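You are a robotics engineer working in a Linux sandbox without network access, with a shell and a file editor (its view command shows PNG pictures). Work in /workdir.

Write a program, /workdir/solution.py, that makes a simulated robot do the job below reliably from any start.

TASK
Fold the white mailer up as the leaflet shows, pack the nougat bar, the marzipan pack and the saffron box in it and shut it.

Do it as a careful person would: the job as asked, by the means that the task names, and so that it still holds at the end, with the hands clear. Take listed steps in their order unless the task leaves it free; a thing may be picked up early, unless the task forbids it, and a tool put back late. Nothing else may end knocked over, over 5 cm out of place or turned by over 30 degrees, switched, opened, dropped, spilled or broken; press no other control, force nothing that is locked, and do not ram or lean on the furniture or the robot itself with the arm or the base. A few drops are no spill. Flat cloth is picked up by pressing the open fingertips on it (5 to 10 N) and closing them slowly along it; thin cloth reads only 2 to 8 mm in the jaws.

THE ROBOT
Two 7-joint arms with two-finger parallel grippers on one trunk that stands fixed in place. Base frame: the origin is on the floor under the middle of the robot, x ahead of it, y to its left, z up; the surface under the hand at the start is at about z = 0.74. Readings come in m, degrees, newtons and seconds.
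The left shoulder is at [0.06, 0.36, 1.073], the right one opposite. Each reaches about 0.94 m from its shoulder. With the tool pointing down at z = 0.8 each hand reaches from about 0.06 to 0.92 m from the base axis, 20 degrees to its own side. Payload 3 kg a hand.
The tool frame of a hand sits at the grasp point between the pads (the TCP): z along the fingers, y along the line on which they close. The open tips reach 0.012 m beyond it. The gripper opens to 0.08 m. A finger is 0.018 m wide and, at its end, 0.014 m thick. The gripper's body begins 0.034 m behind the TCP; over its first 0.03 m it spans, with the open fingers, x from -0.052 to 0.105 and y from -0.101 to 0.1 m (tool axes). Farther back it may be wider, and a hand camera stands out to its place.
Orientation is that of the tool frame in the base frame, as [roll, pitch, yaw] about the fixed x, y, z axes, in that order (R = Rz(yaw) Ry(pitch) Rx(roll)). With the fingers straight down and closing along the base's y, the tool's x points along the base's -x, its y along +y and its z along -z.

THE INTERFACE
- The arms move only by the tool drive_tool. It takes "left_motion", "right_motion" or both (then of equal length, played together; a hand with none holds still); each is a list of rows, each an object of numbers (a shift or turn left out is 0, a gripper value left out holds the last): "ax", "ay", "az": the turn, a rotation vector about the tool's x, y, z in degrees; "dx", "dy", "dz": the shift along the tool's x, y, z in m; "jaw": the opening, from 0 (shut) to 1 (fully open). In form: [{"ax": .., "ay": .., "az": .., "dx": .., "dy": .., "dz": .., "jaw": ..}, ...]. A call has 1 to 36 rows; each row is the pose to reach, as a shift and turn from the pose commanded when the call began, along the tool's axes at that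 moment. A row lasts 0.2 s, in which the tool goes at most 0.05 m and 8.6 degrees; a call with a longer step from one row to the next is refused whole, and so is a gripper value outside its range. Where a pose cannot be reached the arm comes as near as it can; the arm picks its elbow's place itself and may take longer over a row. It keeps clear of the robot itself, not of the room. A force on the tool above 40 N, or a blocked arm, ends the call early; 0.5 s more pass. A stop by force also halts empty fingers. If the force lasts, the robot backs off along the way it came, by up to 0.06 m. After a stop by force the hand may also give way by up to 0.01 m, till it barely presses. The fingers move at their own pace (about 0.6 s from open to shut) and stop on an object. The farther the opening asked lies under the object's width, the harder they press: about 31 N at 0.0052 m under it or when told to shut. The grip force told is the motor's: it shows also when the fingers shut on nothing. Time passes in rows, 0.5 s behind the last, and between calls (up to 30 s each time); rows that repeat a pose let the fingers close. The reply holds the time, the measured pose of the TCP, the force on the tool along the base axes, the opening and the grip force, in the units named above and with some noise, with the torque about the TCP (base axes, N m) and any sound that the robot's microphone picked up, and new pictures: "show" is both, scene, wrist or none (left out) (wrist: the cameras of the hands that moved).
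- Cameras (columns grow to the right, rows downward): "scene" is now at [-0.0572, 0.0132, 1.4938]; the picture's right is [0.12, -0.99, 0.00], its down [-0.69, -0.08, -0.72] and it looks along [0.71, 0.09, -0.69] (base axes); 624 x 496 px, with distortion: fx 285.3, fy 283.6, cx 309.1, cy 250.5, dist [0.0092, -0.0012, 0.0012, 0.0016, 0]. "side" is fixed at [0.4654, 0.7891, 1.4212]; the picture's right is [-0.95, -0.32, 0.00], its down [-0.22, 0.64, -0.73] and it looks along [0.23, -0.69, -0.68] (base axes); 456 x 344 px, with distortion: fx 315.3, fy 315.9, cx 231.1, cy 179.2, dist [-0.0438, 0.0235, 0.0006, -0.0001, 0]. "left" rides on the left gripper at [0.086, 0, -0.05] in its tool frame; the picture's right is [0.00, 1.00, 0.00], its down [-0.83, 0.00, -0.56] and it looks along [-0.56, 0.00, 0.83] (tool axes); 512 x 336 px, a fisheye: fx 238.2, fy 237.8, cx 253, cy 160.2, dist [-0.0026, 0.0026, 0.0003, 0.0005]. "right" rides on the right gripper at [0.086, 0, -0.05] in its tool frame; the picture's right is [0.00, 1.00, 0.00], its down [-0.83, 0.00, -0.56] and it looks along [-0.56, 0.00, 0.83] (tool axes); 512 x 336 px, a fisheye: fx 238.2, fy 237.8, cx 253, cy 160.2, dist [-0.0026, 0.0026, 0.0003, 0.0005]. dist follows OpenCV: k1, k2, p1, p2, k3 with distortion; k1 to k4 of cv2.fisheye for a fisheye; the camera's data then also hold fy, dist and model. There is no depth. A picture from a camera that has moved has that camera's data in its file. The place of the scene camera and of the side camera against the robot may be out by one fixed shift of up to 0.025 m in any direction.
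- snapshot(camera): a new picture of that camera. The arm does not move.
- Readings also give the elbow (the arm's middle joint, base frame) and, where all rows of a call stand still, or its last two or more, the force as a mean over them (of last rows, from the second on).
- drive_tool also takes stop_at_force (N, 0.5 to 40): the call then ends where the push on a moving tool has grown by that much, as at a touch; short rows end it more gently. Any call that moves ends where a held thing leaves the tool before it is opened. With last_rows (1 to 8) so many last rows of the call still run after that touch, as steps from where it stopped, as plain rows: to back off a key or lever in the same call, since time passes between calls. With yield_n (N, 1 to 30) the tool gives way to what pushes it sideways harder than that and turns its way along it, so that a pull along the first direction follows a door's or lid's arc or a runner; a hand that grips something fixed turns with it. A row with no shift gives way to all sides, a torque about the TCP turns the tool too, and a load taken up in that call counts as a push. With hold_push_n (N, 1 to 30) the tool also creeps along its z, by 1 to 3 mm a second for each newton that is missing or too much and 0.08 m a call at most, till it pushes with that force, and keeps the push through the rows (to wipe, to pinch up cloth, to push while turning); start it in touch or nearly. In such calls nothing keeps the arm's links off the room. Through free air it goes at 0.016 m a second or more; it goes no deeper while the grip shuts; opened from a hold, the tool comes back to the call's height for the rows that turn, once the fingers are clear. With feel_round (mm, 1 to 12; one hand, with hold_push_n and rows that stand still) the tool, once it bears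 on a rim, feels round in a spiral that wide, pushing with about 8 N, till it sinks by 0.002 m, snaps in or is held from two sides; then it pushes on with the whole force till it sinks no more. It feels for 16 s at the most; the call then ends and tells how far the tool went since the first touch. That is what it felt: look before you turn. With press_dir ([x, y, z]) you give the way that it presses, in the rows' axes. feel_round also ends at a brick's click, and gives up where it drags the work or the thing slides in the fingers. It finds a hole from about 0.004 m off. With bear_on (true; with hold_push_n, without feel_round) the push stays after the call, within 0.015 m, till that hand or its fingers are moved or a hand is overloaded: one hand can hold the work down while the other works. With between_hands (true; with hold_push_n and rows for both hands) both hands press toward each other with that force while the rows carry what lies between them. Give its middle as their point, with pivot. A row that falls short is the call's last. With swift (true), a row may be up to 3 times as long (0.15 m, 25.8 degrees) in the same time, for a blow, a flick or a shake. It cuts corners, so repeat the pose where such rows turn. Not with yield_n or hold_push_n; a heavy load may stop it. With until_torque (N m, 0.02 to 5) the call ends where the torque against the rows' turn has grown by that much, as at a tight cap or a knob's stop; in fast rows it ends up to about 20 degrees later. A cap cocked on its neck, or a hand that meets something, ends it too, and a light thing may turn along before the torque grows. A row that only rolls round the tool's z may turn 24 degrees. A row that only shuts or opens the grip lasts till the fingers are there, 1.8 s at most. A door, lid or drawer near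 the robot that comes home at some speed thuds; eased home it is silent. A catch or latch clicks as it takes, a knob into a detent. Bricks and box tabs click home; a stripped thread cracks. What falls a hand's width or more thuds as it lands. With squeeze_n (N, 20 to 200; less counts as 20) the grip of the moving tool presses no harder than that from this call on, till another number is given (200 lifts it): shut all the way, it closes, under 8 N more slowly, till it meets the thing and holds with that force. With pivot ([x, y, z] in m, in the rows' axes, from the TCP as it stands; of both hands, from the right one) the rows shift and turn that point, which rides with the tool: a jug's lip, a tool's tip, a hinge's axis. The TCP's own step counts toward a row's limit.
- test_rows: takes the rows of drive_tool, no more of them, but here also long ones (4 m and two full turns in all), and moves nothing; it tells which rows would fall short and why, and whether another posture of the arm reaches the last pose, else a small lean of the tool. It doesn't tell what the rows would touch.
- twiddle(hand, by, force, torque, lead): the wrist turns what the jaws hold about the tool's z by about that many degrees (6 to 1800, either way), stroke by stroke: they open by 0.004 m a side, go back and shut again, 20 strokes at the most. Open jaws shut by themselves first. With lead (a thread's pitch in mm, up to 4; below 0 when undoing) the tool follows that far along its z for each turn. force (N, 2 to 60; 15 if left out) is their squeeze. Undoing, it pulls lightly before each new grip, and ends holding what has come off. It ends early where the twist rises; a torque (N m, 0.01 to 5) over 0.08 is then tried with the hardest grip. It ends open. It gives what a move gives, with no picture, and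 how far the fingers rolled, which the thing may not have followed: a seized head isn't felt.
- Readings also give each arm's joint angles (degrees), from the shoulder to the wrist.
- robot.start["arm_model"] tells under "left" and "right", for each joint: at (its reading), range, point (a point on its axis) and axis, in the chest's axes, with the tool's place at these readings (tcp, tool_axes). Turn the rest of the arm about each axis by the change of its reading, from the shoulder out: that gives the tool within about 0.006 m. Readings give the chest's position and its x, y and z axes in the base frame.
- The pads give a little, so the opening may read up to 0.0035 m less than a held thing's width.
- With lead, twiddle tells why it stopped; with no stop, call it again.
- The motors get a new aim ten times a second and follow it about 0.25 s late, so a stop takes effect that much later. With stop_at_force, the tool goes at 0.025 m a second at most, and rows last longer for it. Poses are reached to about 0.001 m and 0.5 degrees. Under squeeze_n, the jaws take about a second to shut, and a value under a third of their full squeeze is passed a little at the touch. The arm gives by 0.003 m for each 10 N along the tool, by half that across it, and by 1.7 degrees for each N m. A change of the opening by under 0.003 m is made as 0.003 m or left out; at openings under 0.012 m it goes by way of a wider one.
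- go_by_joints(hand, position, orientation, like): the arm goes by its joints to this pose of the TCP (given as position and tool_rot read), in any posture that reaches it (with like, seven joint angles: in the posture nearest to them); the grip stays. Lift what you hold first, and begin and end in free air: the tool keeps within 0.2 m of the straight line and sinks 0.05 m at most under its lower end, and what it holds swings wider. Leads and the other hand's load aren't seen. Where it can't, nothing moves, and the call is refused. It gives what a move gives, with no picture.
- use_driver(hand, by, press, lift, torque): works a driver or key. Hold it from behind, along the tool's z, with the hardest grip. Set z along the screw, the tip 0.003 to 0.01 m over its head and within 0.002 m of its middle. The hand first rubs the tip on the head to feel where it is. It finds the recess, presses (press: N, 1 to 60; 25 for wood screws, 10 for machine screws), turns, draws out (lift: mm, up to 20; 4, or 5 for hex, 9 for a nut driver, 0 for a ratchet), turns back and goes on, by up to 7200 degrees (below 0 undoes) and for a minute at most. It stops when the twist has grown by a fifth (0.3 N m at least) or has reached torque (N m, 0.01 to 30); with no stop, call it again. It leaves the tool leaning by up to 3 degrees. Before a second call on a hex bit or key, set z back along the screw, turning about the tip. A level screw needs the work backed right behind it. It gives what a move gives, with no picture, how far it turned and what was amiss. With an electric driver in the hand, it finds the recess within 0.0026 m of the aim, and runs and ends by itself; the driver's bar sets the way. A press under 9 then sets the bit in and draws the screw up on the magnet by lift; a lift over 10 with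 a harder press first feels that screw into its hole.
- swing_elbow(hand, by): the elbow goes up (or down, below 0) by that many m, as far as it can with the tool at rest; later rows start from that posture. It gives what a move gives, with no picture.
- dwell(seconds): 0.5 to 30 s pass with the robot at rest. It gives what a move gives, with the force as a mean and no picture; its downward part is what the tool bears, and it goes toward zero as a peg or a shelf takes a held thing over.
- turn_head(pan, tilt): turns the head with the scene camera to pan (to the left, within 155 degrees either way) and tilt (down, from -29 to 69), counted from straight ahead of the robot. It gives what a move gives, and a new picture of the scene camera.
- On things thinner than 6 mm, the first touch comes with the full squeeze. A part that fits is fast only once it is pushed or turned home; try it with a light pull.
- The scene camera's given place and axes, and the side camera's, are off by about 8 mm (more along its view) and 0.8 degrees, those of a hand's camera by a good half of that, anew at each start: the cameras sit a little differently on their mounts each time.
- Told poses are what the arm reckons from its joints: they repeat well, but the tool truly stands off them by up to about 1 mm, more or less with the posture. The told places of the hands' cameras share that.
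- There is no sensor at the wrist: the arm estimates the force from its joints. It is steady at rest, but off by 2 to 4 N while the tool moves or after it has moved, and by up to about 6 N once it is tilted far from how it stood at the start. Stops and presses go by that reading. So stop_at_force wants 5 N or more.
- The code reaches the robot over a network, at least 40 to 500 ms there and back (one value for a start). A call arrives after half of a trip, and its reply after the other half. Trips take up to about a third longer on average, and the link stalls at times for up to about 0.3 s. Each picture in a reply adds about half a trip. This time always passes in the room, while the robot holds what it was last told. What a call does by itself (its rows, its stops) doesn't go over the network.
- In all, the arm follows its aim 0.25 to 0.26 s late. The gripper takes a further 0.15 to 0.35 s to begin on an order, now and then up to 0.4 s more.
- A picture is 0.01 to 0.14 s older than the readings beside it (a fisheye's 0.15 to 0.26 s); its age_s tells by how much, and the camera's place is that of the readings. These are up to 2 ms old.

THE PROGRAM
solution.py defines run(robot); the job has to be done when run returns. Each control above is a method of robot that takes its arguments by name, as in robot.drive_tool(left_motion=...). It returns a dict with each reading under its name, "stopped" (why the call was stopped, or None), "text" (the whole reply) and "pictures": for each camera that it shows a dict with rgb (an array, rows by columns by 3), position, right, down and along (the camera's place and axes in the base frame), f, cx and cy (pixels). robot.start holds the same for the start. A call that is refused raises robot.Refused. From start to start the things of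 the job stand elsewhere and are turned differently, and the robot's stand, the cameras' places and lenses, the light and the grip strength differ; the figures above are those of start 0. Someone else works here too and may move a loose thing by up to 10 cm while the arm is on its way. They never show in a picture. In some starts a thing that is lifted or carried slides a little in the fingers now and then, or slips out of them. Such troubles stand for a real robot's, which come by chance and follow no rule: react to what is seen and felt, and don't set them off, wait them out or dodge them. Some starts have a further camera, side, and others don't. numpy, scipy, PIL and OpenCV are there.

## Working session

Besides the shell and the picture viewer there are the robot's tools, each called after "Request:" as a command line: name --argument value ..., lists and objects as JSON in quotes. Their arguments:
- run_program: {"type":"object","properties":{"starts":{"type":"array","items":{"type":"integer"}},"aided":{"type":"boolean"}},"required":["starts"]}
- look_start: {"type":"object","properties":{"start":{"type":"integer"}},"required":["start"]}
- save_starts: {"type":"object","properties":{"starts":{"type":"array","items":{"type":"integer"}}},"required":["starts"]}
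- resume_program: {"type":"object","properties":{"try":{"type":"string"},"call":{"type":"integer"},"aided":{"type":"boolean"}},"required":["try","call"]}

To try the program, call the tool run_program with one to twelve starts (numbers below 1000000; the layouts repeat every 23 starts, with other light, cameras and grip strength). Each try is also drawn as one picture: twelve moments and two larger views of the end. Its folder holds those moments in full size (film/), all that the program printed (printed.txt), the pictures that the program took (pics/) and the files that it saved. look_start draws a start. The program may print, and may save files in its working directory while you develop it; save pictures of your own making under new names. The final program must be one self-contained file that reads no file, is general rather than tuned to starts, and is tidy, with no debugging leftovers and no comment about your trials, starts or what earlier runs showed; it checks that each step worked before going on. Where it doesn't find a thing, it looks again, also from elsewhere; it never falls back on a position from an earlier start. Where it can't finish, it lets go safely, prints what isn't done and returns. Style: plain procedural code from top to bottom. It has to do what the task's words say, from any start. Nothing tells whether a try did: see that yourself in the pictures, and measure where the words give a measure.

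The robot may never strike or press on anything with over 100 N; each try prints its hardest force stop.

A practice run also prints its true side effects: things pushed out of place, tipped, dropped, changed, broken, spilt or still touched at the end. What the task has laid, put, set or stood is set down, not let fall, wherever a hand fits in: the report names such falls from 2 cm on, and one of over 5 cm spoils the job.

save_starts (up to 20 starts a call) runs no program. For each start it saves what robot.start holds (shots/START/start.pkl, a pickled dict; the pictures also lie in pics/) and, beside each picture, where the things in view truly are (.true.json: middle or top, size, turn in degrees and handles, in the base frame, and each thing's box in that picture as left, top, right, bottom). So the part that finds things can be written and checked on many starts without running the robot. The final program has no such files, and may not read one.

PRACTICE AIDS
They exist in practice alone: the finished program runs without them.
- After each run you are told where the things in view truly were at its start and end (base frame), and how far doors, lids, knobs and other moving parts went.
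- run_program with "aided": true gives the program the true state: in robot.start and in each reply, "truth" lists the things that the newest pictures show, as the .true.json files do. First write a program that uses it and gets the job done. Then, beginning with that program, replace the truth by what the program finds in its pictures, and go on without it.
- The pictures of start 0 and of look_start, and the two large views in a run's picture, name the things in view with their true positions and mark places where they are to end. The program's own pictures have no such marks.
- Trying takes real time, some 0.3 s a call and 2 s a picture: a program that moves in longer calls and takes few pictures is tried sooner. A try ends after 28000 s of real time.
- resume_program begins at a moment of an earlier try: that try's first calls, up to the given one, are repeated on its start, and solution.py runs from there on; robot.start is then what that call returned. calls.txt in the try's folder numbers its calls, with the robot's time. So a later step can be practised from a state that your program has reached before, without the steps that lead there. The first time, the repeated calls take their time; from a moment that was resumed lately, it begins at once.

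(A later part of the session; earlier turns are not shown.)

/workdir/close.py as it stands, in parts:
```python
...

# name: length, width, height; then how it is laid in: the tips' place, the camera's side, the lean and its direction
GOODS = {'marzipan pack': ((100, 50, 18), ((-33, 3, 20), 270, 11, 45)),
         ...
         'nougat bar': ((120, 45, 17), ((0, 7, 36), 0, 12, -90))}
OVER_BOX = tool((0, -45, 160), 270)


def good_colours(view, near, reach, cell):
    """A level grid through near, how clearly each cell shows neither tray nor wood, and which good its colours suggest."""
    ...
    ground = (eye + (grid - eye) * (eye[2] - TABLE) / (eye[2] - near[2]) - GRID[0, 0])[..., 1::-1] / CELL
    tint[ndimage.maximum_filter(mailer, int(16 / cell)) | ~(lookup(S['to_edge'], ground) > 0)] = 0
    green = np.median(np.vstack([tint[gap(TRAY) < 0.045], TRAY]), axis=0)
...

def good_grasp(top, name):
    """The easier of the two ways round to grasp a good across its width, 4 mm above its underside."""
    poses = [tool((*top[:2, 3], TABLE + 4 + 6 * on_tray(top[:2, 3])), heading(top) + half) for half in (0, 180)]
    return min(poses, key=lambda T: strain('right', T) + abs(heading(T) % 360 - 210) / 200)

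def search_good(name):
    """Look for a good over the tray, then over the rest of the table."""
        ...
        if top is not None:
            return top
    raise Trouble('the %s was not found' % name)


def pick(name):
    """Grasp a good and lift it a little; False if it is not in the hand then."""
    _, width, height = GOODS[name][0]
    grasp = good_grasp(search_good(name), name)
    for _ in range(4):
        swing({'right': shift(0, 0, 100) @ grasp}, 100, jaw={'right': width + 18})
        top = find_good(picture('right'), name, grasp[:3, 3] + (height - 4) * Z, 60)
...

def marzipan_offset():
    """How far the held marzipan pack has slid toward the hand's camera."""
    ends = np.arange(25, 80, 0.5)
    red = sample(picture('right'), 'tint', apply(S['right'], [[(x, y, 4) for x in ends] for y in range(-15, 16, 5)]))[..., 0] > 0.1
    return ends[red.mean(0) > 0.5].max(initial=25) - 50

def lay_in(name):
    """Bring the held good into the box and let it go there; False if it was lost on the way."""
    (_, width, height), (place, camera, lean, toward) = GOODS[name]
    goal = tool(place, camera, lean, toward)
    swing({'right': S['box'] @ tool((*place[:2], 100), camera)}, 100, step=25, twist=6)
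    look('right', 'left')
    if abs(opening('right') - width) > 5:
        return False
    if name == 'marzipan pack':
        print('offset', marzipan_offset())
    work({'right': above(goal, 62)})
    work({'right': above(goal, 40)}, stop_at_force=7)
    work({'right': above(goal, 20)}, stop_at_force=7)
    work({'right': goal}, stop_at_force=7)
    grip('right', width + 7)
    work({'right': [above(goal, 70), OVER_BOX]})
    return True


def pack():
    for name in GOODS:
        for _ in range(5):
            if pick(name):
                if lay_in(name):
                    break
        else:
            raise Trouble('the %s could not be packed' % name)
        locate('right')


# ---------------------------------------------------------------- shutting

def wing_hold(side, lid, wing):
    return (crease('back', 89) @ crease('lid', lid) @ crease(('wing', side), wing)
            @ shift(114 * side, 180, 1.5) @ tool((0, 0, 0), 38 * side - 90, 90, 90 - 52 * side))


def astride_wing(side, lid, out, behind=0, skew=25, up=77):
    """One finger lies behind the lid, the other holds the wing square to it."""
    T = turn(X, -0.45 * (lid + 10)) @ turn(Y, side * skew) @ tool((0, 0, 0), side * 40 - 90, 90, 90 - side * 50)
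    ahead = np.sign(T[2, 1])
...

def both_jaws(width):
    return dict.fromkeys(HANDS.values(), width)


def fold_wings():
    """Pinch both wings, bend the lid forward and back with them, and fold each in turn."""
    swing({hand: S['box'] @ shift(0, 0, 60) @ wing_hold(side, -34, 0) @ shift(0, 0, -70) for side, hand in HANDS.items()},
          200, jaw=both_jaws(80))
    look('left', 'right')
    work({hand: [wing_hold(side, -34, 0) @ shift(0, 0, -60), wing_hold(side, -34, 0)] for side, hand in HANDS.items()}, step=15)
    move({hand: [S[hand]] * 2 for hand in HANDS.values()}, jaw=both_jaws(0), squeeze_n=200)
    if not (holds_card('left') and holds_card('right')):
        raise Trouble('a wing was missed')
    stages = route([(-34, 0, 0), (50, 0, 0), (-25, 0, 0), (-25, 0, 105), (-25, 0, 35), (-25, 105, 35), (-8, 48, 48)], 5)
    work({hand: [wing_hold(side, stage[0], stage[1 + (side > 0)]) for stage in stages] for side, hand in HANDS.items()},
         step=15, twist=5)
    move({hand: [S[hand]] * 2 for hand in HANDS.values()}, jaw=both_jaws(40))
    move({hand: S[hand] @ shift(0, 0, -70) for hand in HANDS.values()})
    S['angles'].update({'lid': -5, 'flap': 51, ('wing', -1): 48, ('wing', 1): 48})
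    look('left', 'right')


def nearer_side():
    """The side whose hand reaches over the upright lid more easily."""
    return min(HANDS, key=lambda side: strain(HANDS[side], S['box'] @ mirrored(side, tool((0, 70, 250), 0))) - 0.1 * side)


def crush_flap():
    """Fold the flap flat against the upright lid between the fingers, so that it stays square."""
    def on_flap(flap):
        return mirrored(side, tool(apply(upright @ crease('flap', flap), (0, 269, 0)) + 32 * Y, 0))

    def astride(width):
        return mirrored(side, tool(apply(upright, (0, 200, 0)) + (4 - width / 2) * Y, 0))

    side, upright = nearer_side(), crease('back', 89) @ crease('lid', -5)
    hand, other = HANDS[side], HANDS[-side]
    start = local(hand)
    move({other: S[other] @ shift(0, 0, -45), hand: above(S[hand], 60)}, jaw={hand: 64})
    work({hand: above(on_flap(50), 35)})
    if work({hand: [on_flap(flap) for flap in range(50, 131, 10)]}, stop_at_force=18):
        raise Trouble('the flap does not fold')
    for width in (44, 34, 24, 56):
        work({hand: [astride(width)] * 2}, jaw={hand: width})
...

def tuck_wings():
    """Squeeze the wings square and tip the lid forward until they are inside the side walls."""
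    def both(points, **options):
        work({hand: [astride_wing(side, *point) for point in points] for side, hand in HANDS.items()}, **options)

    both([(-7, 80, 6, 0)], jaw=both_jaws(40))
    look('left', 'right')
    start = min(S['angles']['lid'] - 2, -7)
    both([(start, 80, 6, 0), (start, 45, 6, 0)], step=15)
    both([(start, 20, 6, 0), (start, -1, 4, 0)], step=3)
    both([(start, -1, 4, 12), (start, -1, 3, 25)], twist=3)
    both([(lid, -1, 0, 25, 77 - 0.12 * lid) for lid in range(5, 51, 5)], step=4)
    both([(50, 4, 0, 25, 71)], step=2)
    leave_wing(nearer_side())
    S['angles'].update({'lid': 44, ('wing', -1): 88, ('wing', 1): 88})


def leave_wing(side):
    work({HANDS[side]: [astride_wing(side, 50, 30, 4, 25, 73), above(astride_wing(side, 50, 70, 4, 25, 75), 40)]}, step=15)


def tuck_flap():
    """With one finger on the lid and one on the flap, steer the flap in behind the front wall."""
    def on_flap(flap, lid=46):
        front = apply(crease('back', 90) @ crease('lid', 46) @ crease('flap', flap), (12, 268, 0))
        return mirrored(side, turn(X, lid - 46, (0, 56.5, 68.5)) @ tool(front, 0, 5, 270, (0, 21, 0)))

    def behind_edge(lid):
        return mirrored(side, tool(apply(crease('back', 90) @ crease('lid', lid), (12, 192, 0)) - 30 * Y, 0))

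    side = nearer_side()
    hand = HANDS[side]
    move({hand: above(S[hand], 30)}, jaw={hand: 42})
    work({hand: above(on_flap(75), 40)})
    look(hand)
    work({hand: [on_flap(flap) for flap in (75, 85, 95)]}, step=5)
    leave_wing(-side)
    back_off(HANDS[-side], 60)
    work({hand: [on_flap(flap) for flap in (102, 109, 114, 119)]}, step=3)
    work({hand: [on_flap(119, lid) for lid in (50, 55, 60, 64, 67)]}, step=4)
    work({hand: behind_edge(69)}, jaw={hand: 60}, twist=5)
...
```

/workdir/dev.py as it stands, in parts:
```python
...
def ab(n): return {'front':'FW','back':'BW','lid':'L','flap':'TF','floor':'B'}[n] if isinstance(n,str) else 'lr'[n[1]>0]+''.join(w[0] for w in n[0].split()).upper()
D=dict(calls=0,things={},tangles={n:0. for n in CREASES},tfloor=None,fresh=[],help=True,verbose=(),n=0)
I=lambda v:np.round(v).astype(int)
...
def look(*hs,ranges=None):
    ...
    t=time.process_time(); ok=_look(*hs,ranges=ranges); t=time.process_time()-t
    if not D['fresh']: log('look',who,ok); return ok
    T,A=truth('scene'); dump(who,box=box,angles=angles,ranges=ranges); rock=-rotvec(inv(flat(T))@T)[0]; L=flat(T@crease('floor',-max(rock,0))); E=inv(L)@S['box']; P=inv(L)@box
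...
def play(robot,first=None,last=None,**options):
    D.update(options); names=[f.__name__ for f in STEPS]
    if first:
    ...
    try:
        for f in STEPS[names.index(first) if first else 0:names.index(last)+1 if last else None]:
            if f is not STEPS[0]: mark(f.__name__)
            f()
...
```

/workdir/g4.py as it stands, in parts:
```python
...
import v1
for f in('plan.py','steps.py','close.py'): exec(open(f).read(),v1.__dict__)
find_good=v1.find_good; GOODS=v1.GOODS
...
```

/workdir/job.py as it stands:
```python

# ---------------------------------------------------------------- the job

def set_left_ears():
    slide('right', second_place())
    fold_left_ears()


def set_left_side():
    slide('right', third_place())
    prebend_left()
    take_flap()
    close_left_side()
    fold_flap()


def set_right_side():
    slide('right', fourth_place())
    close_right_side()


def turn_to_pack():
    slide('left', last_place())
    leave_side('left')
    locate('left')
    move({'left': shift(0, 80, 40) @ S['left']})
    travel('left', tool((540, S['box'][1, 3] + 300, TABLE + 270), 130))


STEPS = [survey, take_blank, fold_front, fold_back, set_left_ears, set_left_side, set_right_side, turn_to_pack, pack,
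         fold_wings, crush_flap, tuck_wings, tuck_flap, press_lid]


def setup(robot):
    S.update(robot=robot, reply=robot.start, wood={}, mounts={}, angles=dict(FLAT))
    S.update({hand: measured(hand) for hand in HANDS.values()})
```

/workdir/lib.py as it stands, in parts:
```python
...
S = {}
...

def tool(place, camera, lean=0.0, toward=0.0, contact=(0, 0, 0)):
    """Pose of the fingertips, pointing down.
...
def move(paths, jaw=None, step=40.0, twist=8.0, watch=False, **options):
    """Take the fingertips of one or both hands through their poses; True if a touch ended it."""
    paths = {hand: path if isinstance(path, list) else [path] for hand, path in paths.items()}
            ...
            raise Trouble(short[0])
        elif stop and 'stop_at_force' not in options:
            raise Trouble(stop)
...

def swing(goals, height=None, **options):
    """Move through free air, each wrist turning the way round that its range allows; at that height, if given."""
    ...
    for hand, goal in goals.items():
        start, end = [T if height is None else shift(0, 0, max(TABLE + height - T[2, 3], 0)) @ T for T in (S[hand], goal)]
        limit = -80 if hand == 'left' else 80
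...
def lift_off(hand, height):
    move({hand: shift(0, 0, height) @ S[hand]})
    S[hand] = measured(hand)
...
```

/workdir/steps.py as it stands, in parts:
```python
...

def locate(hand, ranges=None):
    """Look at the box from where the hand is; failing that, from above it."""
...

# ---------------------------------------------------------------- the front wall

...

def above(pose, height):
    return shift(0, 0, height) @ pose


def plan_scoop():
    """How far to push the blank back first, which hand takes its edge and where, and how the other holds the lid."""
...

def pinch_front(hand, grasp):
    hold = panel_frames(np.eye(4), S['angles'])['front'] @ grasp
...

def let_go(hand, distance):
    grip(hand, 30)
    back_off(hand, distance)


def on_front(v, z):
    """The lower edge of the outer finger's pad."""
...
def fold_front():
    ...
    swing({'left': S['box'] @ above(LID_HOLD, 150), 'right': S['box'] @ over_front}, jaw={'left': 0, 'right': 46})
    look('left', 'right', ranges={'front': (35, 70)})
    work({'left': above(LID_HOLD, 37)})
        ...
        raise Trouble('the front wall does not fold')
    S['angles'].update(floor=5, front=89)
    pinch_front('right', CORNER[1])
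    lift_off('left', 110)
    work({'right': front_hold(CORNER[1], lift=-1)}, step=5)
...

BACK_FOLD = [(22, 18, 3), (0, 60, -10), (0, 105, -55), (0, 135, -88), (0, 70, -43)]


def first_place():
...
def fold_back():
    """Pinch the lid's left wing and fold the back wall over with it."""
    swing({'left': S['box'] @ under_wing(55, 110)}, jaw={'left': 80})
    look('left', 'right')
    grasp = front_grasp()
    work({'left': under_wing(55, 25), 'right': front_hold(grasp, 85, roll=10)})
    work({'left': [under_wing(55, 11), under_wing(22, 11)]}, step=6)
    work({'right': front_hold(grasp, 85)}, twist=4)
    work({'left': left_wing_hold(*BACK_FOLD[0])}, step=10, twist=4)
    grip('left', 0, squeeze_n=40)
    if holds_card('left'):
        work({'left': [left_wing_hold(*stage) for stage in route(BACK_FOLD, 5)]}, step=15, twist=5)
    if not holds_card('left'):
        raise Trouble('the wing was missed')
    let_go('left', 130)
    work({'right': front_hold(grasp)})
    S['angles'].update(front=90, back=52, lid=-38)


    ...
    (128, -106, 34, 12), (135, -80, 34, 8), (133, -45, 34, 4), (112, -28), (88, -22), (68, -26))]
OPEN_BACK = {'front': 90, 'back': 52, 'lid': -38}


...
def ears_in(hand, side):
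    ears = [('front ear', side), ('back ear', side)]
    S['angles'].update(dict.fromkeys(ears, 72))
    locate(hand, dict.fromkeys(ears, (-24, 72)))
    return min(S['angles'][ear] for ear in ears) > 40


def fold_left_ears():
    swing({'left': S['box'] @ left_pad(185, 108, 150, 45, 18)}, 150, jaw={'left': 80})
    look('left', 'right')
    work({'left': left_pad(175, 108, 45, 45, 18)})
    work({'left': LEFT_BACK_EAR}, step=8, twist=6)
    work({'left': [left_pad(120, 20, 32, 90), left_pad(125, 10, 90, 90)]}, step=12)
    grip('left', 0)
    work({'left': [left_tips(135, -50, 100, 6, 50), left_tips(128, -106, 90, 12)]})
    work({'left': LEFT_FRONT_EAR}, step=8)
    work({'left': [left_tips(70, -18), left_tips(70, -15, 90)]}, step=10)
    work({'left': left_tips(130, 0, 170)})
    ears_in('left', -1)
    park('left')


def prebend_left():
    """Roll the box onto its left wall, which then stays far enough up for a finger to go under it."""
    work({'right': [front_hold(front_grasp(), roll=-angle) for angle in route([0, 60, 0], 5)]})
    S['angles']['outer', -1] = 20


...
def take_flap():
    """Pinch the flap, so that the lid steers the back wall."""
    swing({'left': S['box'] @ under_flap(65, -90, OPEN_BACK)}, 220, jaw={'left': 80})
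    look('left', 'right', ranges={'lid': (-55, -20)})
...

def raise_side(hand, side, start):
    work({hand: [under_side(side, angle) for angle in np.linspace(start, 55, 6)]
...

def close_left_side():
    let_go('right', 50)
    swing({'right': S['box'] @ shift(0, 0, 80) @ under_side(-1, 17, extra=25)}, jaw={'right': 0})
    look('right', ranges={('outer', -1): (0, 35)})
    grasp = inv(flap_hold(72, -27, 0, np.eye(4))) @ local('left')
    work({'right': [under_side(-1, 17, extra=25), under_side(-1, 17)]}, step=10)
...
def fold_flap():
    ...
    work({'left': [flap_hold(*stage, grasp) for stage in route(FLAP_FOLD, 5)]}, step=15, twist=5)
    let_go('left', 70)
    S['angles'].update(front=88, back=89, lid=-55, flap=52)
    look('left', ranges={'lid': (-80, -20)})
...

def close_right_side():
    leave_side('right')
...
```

```bash
cd /workdir && python3 - <<'E'
def sub(f,*pairs):
    s=open(f).read()
    for a,b in pairs:
        assert s.count(a)==1,(f,a,s.count(a)); s=s.replace(a,b)
    open(f,'w').write(s)
sub('lib.py',
('''their poses; True if a touch ended it."""''','''their poses.

    True if it ended early: at a touch (with stop_at_force) or at the loss of the held thing (with watch).
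    """'''),
("elif stop and 'stop_at_force' not in options:","elif stop and not ('left the tool' in stop or 'stop_at_force' in options):"),
("def tool(place,",'''def apart(A, B):
    """The greatest distance between the corners of the box's floor at two places."""
    return np.linalg.norm(apply(A - B, [(u, v, 0) for u in (-98, 98) for v in (-56, 56)]), axis=1).max()


def above(pose, height):
    return shift(0, 0, height) @ pose


def tool(place,'''),
("shift(0, 0, max(TABLE + height - T[2, 3], 0)) @ T for","above(T, max(TABLE + height - T[2, 3], 0)) for"),
("move({hand: shift(0, 0, height) @ S[hand]})","move({hand: above(S[hand], height)})"),
("def swing(",'''def let_go(hand, distance):
    grip(hand, 30)
    back_off(hand, distance)


def swing('''))
s=open('steps.py').read()
a=s.index('def locate'); b=s.index('# ---------------------------------------------------------------- the front wall')
s=s[:a]+'''def locate(*hands, ranges=None):
    """Look at the box from where the hands are; failing that, with the first of them from above."""
    if look(*hands, ranges=ranges):
        return
    hand = hands[0]
    start = S[hand]
    for u, v in ((0, 0), (60, -60), (-60, -60)):
        swing({hand: tool(apply(S['box'], (u, v, 260)) + 70 * start[:3, 0] * (1, 1, 0), heading(start))}, 260)
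        if look(hand, ranges=ranges):
            return swing({hand: start}, 260)
    raise Trouble('the mailer is not where it should be')


def take_hold(hand, hold):
    """Grasp a wall; hold is the hand's pose while the box stands level."""
    for _ in range(3):
        rocked = crease('floor', S['angles']['floor']) @ hold
        swing({hand: S['box'] @ rocked @ shift(0, 0, -60)}, 125, jaw={hand: 34})
        if not work({hand: rocked}, stop_at_force=12):
            grip(hand, 0, squeeze_n=200)
            if 1.2 < opening(hand) < 12:
                return
        let_go(hand, 100)
        locate(hand, ranges={'floor': (0, 27)})
    raise Trouble('a wall could not be grasped')


def slide(hand, goal):
    """Slide the box by the wall that the hand holds, round what stands in the way."""
    S['place'] = goal
    for _ in range(5):
        hold, start = local(hand), S['box']
        if apart(start, goal) < 25:
            return
        angle = (heading(goal) - heading(start) + 120) % 360 - 120
        count = int(max(abs(angle) / 15, np.linalg.norm(goal[:2, 3] - start[:2, 3]) / 60)) + 1
        way = []
        for t in np.arange(1, count) / count:
            yaw = heading(start) + t * angle
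            way.append(best_place((*(start[:2, 3] * (1 - t) + goal[:2, 3] * t), yaw), [yaw], [{hand: [hold]}],
                                  shape(S['angles']), [(0, 0)], reach=96))
        move({hand: [above(place, 2) @ hold for place in [start] + way + [goal]] + [goal @ hold]}, step=25, twist=6, watch=True)
        reached = S[hand] @ inv(hold)
        S['box'] = level(reached[:2, 3], heading(reached))
        if opening(hand) < 1.2:
            let_go(hand, 100)
            locate(hand, ranges={'floor': (0, 27), 'front': (40, 92)})
            take_hold(hand, crease('front', S['angles']['front'] - 90) @ hold)
            work({hand: hold}, step=5)
            S['angles'].update(floor=0, front=89)
    raise Trouble('the mailer could not be moved')


'''+s[b:]
open('steps.py','w').write(s)
sub('steps.py',
("def above(pose, height):\n    return shift(0, 0, height) @ pose\n\n\n",""),
(s[s.index("def pinch_front"):s.index("def on_front")],""),
("    look('left', 'right', ranges={'front': (35, 70)})","    locate('right', 'left', ranges={'front': (35, 70)})"),
("""    S['angles'].update(floor=5, front=89)
    pinch_front('right', CORNER[1])
""","""    S['angles'].update(floor=5, front=89)
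    take_hold('right', front_hold(CORNER[1], 89))
"""),
("""    swing({'left': S['box'] @ under_wing(55, 110)}, jaw={'left': 80})
    look('left', 'right')
    grasp = front_grasp()
    work({'left': under_wing(55, 25), 'right': front_hold(grasp, 85, roll=10)})
    work({'left': [under_wing(55, 11), under_wing(22, 11)]}, step=6)
    work({'right': front_hold(grasp, 85)}, twist=4)
    work({'left': left_wing_hold(*BACK_FOLD[0])}, step=10, twist=4)
    grip('left', 0, squeeze_n=40)
    if holds_card('left'):
        work({'left': [left_wing_hold(*stage) for stage in route(BACK_FOLD, 5)]}, step=15, twist=5)
    if not holds_card('left'):
        raise Trouble('the wing was missed')
    let_go('left', 130)
    work({'right': front_hold(grasp)})
    S['angles'].update(front=90, back=52, lid=-38)
""","""    if apart(S['box'], S['place']) > 50:
        park('left')
        slide('right', S['place'])
    for _ in range(3):
        swing({'left': S['box'] @ under_wing(55, 110)}, jaw={'left': 80})
        look('left', 'right')
        grasp = front_grasp()
        work({'left': under_wing(55, 25), 'right': front_hold(grasp, 85, roll=10)})
        work({'left': [under_wing(55, 11), under_wing(22, 11)]}, step=6)
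        work({'right': front_hold(grasp, 85)}, twist=4)
        work({'left': left_wing_hold(*BACK_FOLD[0])}, step=10, twist=4)
        grip('left', 0, squeeze_n=40)
        if holds_card('left'):
            work({'left': [left_wing_hold(*stage) for stage in route(BACK_FOLD, 5)]}, step=15, twist=5)
        folded = holds_card('left')
        let_go('left', 130)
        work({'right': front_hold(grasp)})
        if folded:
            return S['angles'].update(OPEN_BACK)
    raise Trouble('the back wall could not be folded by the wing')
"""),
("OPEN_BACK = {'front': 90, 'back': 52, 'lid': -38}\n",""),
("(0, 70, -43)]\n","(0, 70, -43)]\nOPEN_BACK = {'front': 90, 'back': 52, 'lid': -38}\n"),
("""    S['angles'].update(dict.fromkeys(ears, 72))
    locate(hand, dict.fromkeys(ears, (-24, 72)))
""","""    S['angles'].update(dict.fromkeys(ears, 72))
    locate(hand, ranges=dict.fromkeys(ears, (-24, 84)))
"""),
(s[s.index("def fold_left_ears"):s.index("def prebend_left")],'''def fold_left_ears():
    slide('right', second_place())
    for _ in range(3):
        swing({'left': S['box'] @ left_pad(185, 108, 150, 45, 18)}, 150, jaw={'left': 80})
        look('left', 'right')
        work({'left': left_pad(175, 108, 45, 45, 18)})
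        work({'left': LEFT_BACK_EAR}, step=8, twist=6)
        work({'left': [left_pad(120, 20, 32, 90), left_pad(125, 10, 90, 90)]}, step=12)
        grip('left', 0)
        work({'left': [left_tips(135, -50, 100, 6, 50), left_tips(128, -106, 90, 12)]})
        work({'left': LEFT_FRONT_EAR}, step=8)
        work({'left': [left_tips(70, -18), left_tips(70, -15, 90)]}, step=10)
        work({'left': left_tips(130, 0, 170)})
        if ears_in('left', -1):
            return park('left')
    raise Trouble('the left ears do not stay in')


'''),
('''under it."""
    work({'right': [front_hold(front_grasp(), roll=-angle)''','''under it."""
    slide('right', third_place())
    look('left', 'right')
    work({'right': [front_hold(front_grasp(), roll=-angle)'''),
(s[s.index("    swing({'left': S['box'] @ under_flap(65, -90"):s.index("def raise_side")],"""    for _ in range(3):
        swing({'left': S['box'] @ under_flap(65, -90, OPEN_BACK)}, 220, jaw={'left': 80})
        look('left', 'right', ranges={'lid': (-55, -20)})
        work({'left': [under_flap(65, 20, S['angles']), under_flap(3, 20, S['angles'])]}, step=15)
        work({'left': flap_hold(72, -27)}, step=10, twist=4)
        grip('left', 0, squeeze_n=200)
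        if holds_card('left'):
            return S['angles'].update(back=72, lid=-27)
        let_go('left', 70)
    raise Trouble('the flap could not be grasped')


"""),
("@ shift(0, 0, 80) @ under_side(-1, 17, extra=25)}","@ above(under_side(-1, 17, extra=25), 80)}"),
("""    let_go('left', 70)
    S['angles'].update(front=88""","""    if not holds_card('left'):
        raise Trouble('the flap slipped from the fingers')
    let_go('left', 70)
    S['angles'].update(front=88"""),
(s[s.index("def close_right_side"):],'''def fold_right_ears():
    slide('right', fourth_place())
    leave_side('right')
    locate('right', ranges={'lid': (-80, -20)})
    take_hold('right', front_hold(CORNER[-1], 88))
    slide('right', S['place'])
    travel('left', S['box'] @ right_tips(200, 0, 200, 20))
    grip('left', 0)
    look('left')
    for _ in range(3):
        work({'left': [right_tips(200, 76, 130, 20, 12), RIGHT_BACK_EAR[0]]})
        work({'left': RIGHT_BACK_EAR}, step=8)
        work({'left': [right_tips(68, 15), right_tips(68, 0, 85), right_tips(135, -95, 85)]}, step=15)
        work({'left': RIGHT_FRONT_EAR}, step=8)
        work({'left': [right_tips(68, -15), right_tips(68, -10, 100), right_tips(170, -10, 150)]}, step=15)
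        if ears_in('left', 1):
            return
    raise Trouble('the right ears do not stay in')


def close_right_side():
    grasp = front_grasp()
    work({'left': above(under_side(1, 21, extra=25), 80)})
    work({'right': front_hold(grasp, roll=-10)}, twist=3)
    work({'left': [under_side(1, 21, extra=25), under_side(1, 21)]}, step=10)
    work({'right': front_hold(grasp)}, twist=3)
    raise_side('left', 1, 21)
    roll_in('left', 1)
    let_go('right', 60)
    move({'right': shift(0, -150, 60) @ S['right']})
    park('right')
'''))
s=open('close.py').read()
sub('close.py',
(s[s.index("# name: length"):s.index("OVER_BOX = ")],"""# name: length, width, height; then how it is laid in: the tips' place, the camera's side, the hand's roll and pitch
GOODS = {'marzipan pack': ((100, 50, 18), ((-33, 2.5, 20), 270, -8, 8)),
         'saffron box': ((60, 42, 17), ((38, 6, 20), 270, 8, 8)),
         'nougat bar': ((120, 45, 17), ((0, 7, 36), 0, 12, 0))}
"""),
("    return min(poses, key=lambda T: strain('right', T) + abs(heading(T) % 360 - 210) / 200)","    return min(poses, key=lambda T: strain('right', T) + abs(heading(T) % 360 - 210) / 200) @ turn(Y, GOODS[name][1][3])"),
("shift(0, 0, 100) @ grasp}","above(grasp, 100)}"),
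(s[s.index("def lay_in"):s.index("# ---------------------------------------------------------------- shutting")],'''def lay_in(name):
    """Bring the held good into the box and let it go there; False if it is not in then."""
    (_, width, _), (place, camera, roll, pitch) = GOODS[name]
    taken = S['right']
    hover = tool((*place[:2], 100), camera) @ turn(Y, pitch)
    for _ in range(3):
        expected = S['box']
        swing({'right': expected @ hover}, 100, step=25, twist=6)
        if abs(opening('right') - width) > 5:
            return False
        locate('right', 'left')
        if apart(S['box'], expected) > 20:
            continue
        offset = marzipan_offset(pitch) if name == 'marzipan pack' else 0
        if abs(offset) > 15:
            break
        goal = tool(place, camera) @ turn(X, roll) @ shift(-offset) @ turn(Y, pitch)
        work({'right': above(goal, 65)})
        work({'right': goal}, stop_at_force=7)
        if abs(opening('right') - width) > 5:
            break
        if local('right')[2, 3] < place[2] + 12:
            grip('right', width + 7)
            work({'right': [above(goal, 70), OVER_BOX]})
            locate('right')
            return True
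        lift_off('right', 100 - local('right')[2, 3])
    swing({'right': above(taken, 15)}, 110, step=25, twist=6)
    set_down('right')
    return False


def set_down(hand):
    move({hand: above(S[hand], TABLE + 4 - S[hand][2, 3])}, stop_at_force=7)
    grip(hand, opening(hand) + 10)
    lift_off(hand, 100)


def seen_in_box(name):
    swing({'right': S['box'] @ tool((0, 50, 170), 270)}, 170)
    grid, _, colours = good_colours(picture('right'), apply(S['box'], (0, 0, 21)), 100, 2.5, hidden=False)
    u, v, _ = np.moveaxis(apply(inv(S['box']), grid), -1, 0)
    return colours[name][(np.abs(u) < 85) & (np.abs(v) < 50)].mean() > 0.12


def pack(name):
    for _ in range(6):
        top = search_good(name)
        if top is None and seen_in_box(name) or top is not None and pick(name, top) and lay_in(name):
            return
    raise Trouble('the %s could not be packed' % name)


def pack_goods():
    turn_to_pack()
    for name in GOODS:
        pack(name)


'''),
("def marzipan_offset():","def marzipan_offset(pitch):"),
("apply(S['right'], [[(x, y, 4) for x in ends] for y in range(-15, 16, 5)]))[..., 0] > 0.1","apply(S['right'] @ turn(Y, -pitch), underside))[..., 0] > 0.1"),
("    red = sample(picture('right')","    underside = [[(x, y, 4) for x in ends] for y in range(-15, 16, 5)]\n    red = sample(picture('right')"),
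("            return top\n    raise Trouble('the %s was not found' % name)\n","            return top\n    return None\n"),
("def pick(name):","def pick(name, top):"),("good_grasp(search_good(name), name)","good_grasp(top, name)"),
("def good_colours(view, near, reach, cell):","def good_colours(view, near, reach, cell, hidden=True):"),
("tint[ndimage.maximum_filter(mailer, int(16 / cell))","tint[ndimage.maximum_filter(mailer & hidden, int(16 / cell))"),
)
E
grep -n "def last_place" -A45 close.py | head -5
```

```text
184:def last_place():
185-    scenes = [{hand: [wing_hold(side, -34, 0) @ shift(0, 0, -60), wing_hold(side, 50, 0), astride_wing(side, -8, 80, 6, 0),
186-                      astride_wing(side, 50, 0)] for side, hand in HANDS.items()}, {'left': [astride_side(1, 24)]},
187-              {'right': [OVER_BOX, tool((-33, 3, 100), 270), tool((0, 7, 100), 0)]},
188-              {'left': [wing_hold(-1, -25, 0)], 'right': [wing_hold(1, -25, 105)]},
```

```bash
cd /workdir && cat > ed.py <<'E'
def sub(f,*pairs):
    s=open(f).read()
    for a,b in pairs:
        assert s.count(a)==1,(f,a,s.count(a)); s=s.replace(a,b)
    open(f,'w').write(s)
def span(f,a,b=None):
    s=open(f).read(); i=s.index(a); return s[i:s.index(b,i) if b else None]
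E
python3 - <<'E'
from ed import *
sub('close.py',
("""        if abs(opening('right') - width) > 5:
            break
        if local('right')[2, 3] < place[2] + 12:
""","""        if local('right')[2, 3] < place[2] + 12:
"""),
("def pack_goods():\n    turn_to_pack()\n","""def pack_goods():
    slide('left', last_place())
    leave_side('left')
    locate('left')
    move({'left': shift(0, 80, 40) @ S['left']})
    travel('left', tool((540, S['box'][1, 3] + 300, TABLE + 270), 130))
"""),
(span('close.py','def both_jaws','def nearer_side'),'''def both_jaws(width):
    return dict.fromkeys(HANDS.values(), width)


def grip_both(width):
    move({hand: [S[hand]] * 2 for hand in HANDS.values()}, jaw=both_jaws(width), squeeze_n=200)


def let_go_both():
    grip_both(40)
    move({hand: S[hand] @ shift(0, 0, -70) for hand in HANDS.values()})


def pinch_wings():
    holds = {hand: wing_hold(side, -34, 0) for side, hand in HANDS.items()}
    for _ in range(4):
        swing({hand: S['box'] @ above(hold, 60) @ shift(0, 0, -70) for hand, hold in holds.items()}, 200, jaw=both_jaws(80))
        locate('right', 'left')
        if apart(S['box'], S['place']) > 50:
            park('left')
            take_hold('right', front_hold(pinch(40), 88))
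            slide('right', S['place'])
            let_go('right', 130)
            continue
        work({hand: [hold @ shift(0, 0, -60), hold] for hand, hold in holds.items()}, step=15)
        grip_both(0)
        if holds_card('left') and holds_card('right'):
            return
        let_go_both()
    raise Trouble('the wings could not be grasped')


def fold_wings():
    """Pinch both wings, bend the lid forward and back with them, and fold each in turn."""
    pinch_wings()
    stages = route([(-34, 0, 0), (50, 0, 0), (-25, 0, 0), (-25, 0, 105), (-25, 0, 35), (-25, 105, 35), (-8, 48, 48)], 5)
    work({hand: [wing_hold(side, stage[0], stage[1 + (side > 0)]) for stage in stages] for side, hand in HANDS.items()},
         step=15, twist=5)
    if not (holds_card('left') and holds_card('right')):
        raise Trouble('a wing slipped from the fingers')
    let_go_both()
    S['angles'].update({'lid': -5, 'flap': 51, ('wing', -1): 48, ('wing', 1): 48})
    locate('right', 'left')


'''),
(span('close.py',"    work({hand: above(on_flap(50), 35)})","    for width in (44"),"""    for _ in range(3):
        work({hand: above(on_flap(50), 35)})
        if not work({hand: [on_flap(flap) for flap in range(50, 131, 10)]}, stop_at_force=18):
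            break
        lift_off(hand, 240 - local(hand)[2, 3])
        locate(hand, other, ranges={'lid': (-25, 15)})
    else:
        raise Trouble('the flap does not fold')
"""),
(span('close.py','def tuck_wings'),'''def tuck_wings():
    """Squeeze the wings square and tip the lid forward until they are inside the side walls; False if they jam."""
    def both(*points, **options):
        return work({hand: [astride_wing(side, *point) for point in points] for side, hand in HANDS.items()}, **options)

    swing({hand: S['box'] @ astride_wing(side, -7, 80, 6, 0) for side, hand in HANDS.items()}, 200, jaw=both_jaws(40))
    locate('right', 'left', ranges={'lid': (-20, 30)})
    start = np.clip(S['angles']['lid'] - 2, -22, -7)
    both((start, 80, 6, 0), (start, 45, 6, 0), step=15)
    if (both((start, 20, 6, 0), (start, -1, 4, 0), step=3, stop_at_force=14)
            or both((start, -1, 4, 12), (start, -1, 3, 25), twist=3)
            or both(*[(lid, -1, 0, 25, 77 - 0.12 * lid) for lid in range(5, 51, 5)], step=4, stop_at_force=16)):
        return False
    both((50, 4, 0, 25, 71), step=2)
    S['angles'].update({'lid': 44, ('wing', -1): 88, ('wing', 1): 88})
    return True


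def leave_wing(side):
    hand = HANDS[side]
    work({hand: [shift(side * out, 1, up) @ local(hand) for out, up in ((26, 4), (66, 45))]}, step=15)


def tuck_flap(side, lid_held):
    """With one finger on the lid and one on the flap, steer the flap in behind the front wall; False if it jams."""
    def on_flap(flap, lid):
        front = apply(crease('back', 90) @ crease('lid', 46) @ crease('flap', flap), (12, 268, 0))
        return mirrored(side, turn(X, lid - 46, (0, 56.5, 68.5)) @ tool(front, 0, 5, 270, (0, 21, 0)))

    def behind_edge(lid):
        return mirrored(side, tool(apply(crease('back', 90) @ crease('lid', lid), (12, 192, 0)) - 30 * Y, 0))

    hand, start = HANDS[side], np.clip(S['angles']['lid'] - 3, 46, 54)
    swing({hand: S['box'] @ above(on_flap(75, start), 40)}, 170, jaw={hand: 42})
    look(hand)
    if work({hand: [on_flap(flap, start) for flap in (75, 85, 95)]}, step=5, stop_at_force=14):
        return False
    if lid_held:
        leave_wing(-side)
    if work({hand: [on_flap(flap, start) for flap in (102, 109, 114, 119)]
             + [on_flap(119, lid) for lid in np.linspace(start, 67, 6)[1:]]}, step=3.5, stop_at_force=14):
        return False
    work({hand: behind_edge(69)}, jaw={hand: 60}, twist=5)
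    return not work({hand: [behind_edge(lid) for lid in (75, 80, 85)]}, step=2, stop_at_force=14)


def press_lid(side):
    hand = HANDS[side]
    swing({hand: S['box'] @ mirrored(side, tool((0, -35, 120), 0))}, 120, jaw={hand: 0})
    work({hand: mirrored(side, tool((0, -35, 66), 0))}, step=2.5, stop_at_force=18)


def shut_lid():
    """Tuck in the wings and the flap and press the lid down; the lid's angle tells how far that has got."""
    side = nearer_side()
    hand, other = HANDS[side], HANDS[-side]
    for _ in range(5):
        wings_out = S['angles']['lid'] < 30
        going = not wings_out or tuck_wings()
        if wings_out:
            leave_wing(side)
        if going and S['angles']['lid'] < 75:
            going = tuck_flap(side, wings_out)
            lift_off(hand, 40)
        if going:
            press_lid(side)
        if abs(local(other)[0, 3]) < 130:
            leave_wing(-side)
        swing({hand: S['box'] @ mirrored(side, tool((40, -70, 215), 300))}, 215)
        park(other)
        locate(hand, ranges={'lid': (-15, 93)})
        if S['angles']['lid'] > 85:
            return
    raise Trouble('the lid does not stay shut')
'''))
open('job.py','w').write('''

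# ---------------------------------------------------------------- the job

STEPS = [(survey, 'finding the mailer'), (take_blank, 'raising the front wall'), (fold_front, 'folding the front wall'),
         (fold_back, 'folding the back wall'), (fold_left_ears, 'folding the left ears'),
         (close_left_side, 'rolling in the left wall'), (fold_right_ears, 'folding the right ears'),
         (close_right_side, 'rolling in the right wall'), (pack_goods, 'packing the goods'),
         (fold_wings, 'folding the wings'), (crush_flap, 'folding the flap'), (shut_lid, 'shutting the lid')]


def let_go_safely(hand):
    S[hand] = measured(hand)
    if S['reply'][hand + '_finger_force'] > 8 and opening(hand) > 30:
        set_down(hand)
    elif S[hand][2, 3] < TABLE + 200:
        grip(hand, max(opening(hand), 30))
        back_off(hand, 100)


def setup(robot):
    S.update(robot=robot, reply=robot.start, wood={}, mounts={}, angles=dict(FLAT))
    S.update({hand: measured(hand) for hand in HANDS.values()})


def run(robot):
    setup(robot)
    for k, (step, _) in enumerate(STEPS):
        try:
            step()
        except (Trouble, robot.Refused) as trouble:
            print('Stopped: %s. Not done: %s.' % (trouble, ', '.join(words for _, words in STEPS[k:])))
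            for hand in HANDS.values():
                try:
                    let_go_safely(hand)
                except (Trouble, robot.Refused) as trouble:
                    print('The %s hand could not be drawn clear: %s.' % (hand, trouble))
            return
    print('The mailer is folded, packed and shut.')
''')
sub('steps.py',
("def close_left_side():\n    let_go('right', 50)",'''def close_left_side():
    """The left hand holds the back wall upright by the flap while the right one rolls the side in."""
    prebend_left()
    take_flap()
    let_go('right', 50)'''),
("    look('right', 'left')\n\n\ndef fold_flap():\n","    look('right', 'left')\n    fold_flap()\n\n\ndef fold_flap():\n"))
sub('dev.py',("names=[f.__name__ for f in STEPS]","ST=[f for f,_ in STEPS]; names=[f.__name__ for f in ST]"),("for f in STEPS[names","for f in ST[names"),("f is not STEPS[0]","f is not ST[0]"),("help=True","help=False"),
("    if not D['fresh']: log('look',who,ok); return ok","    if not D['fresh']: log('look',who,ok,I((inv(box)@S['box'])[:2,3])); return ok"))
E
./mk "verbose=('leave_side',)"; python3 -m pyflakes solution.py 2>&1 | head
```

```text
python3.13: No module named pyflakes
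```

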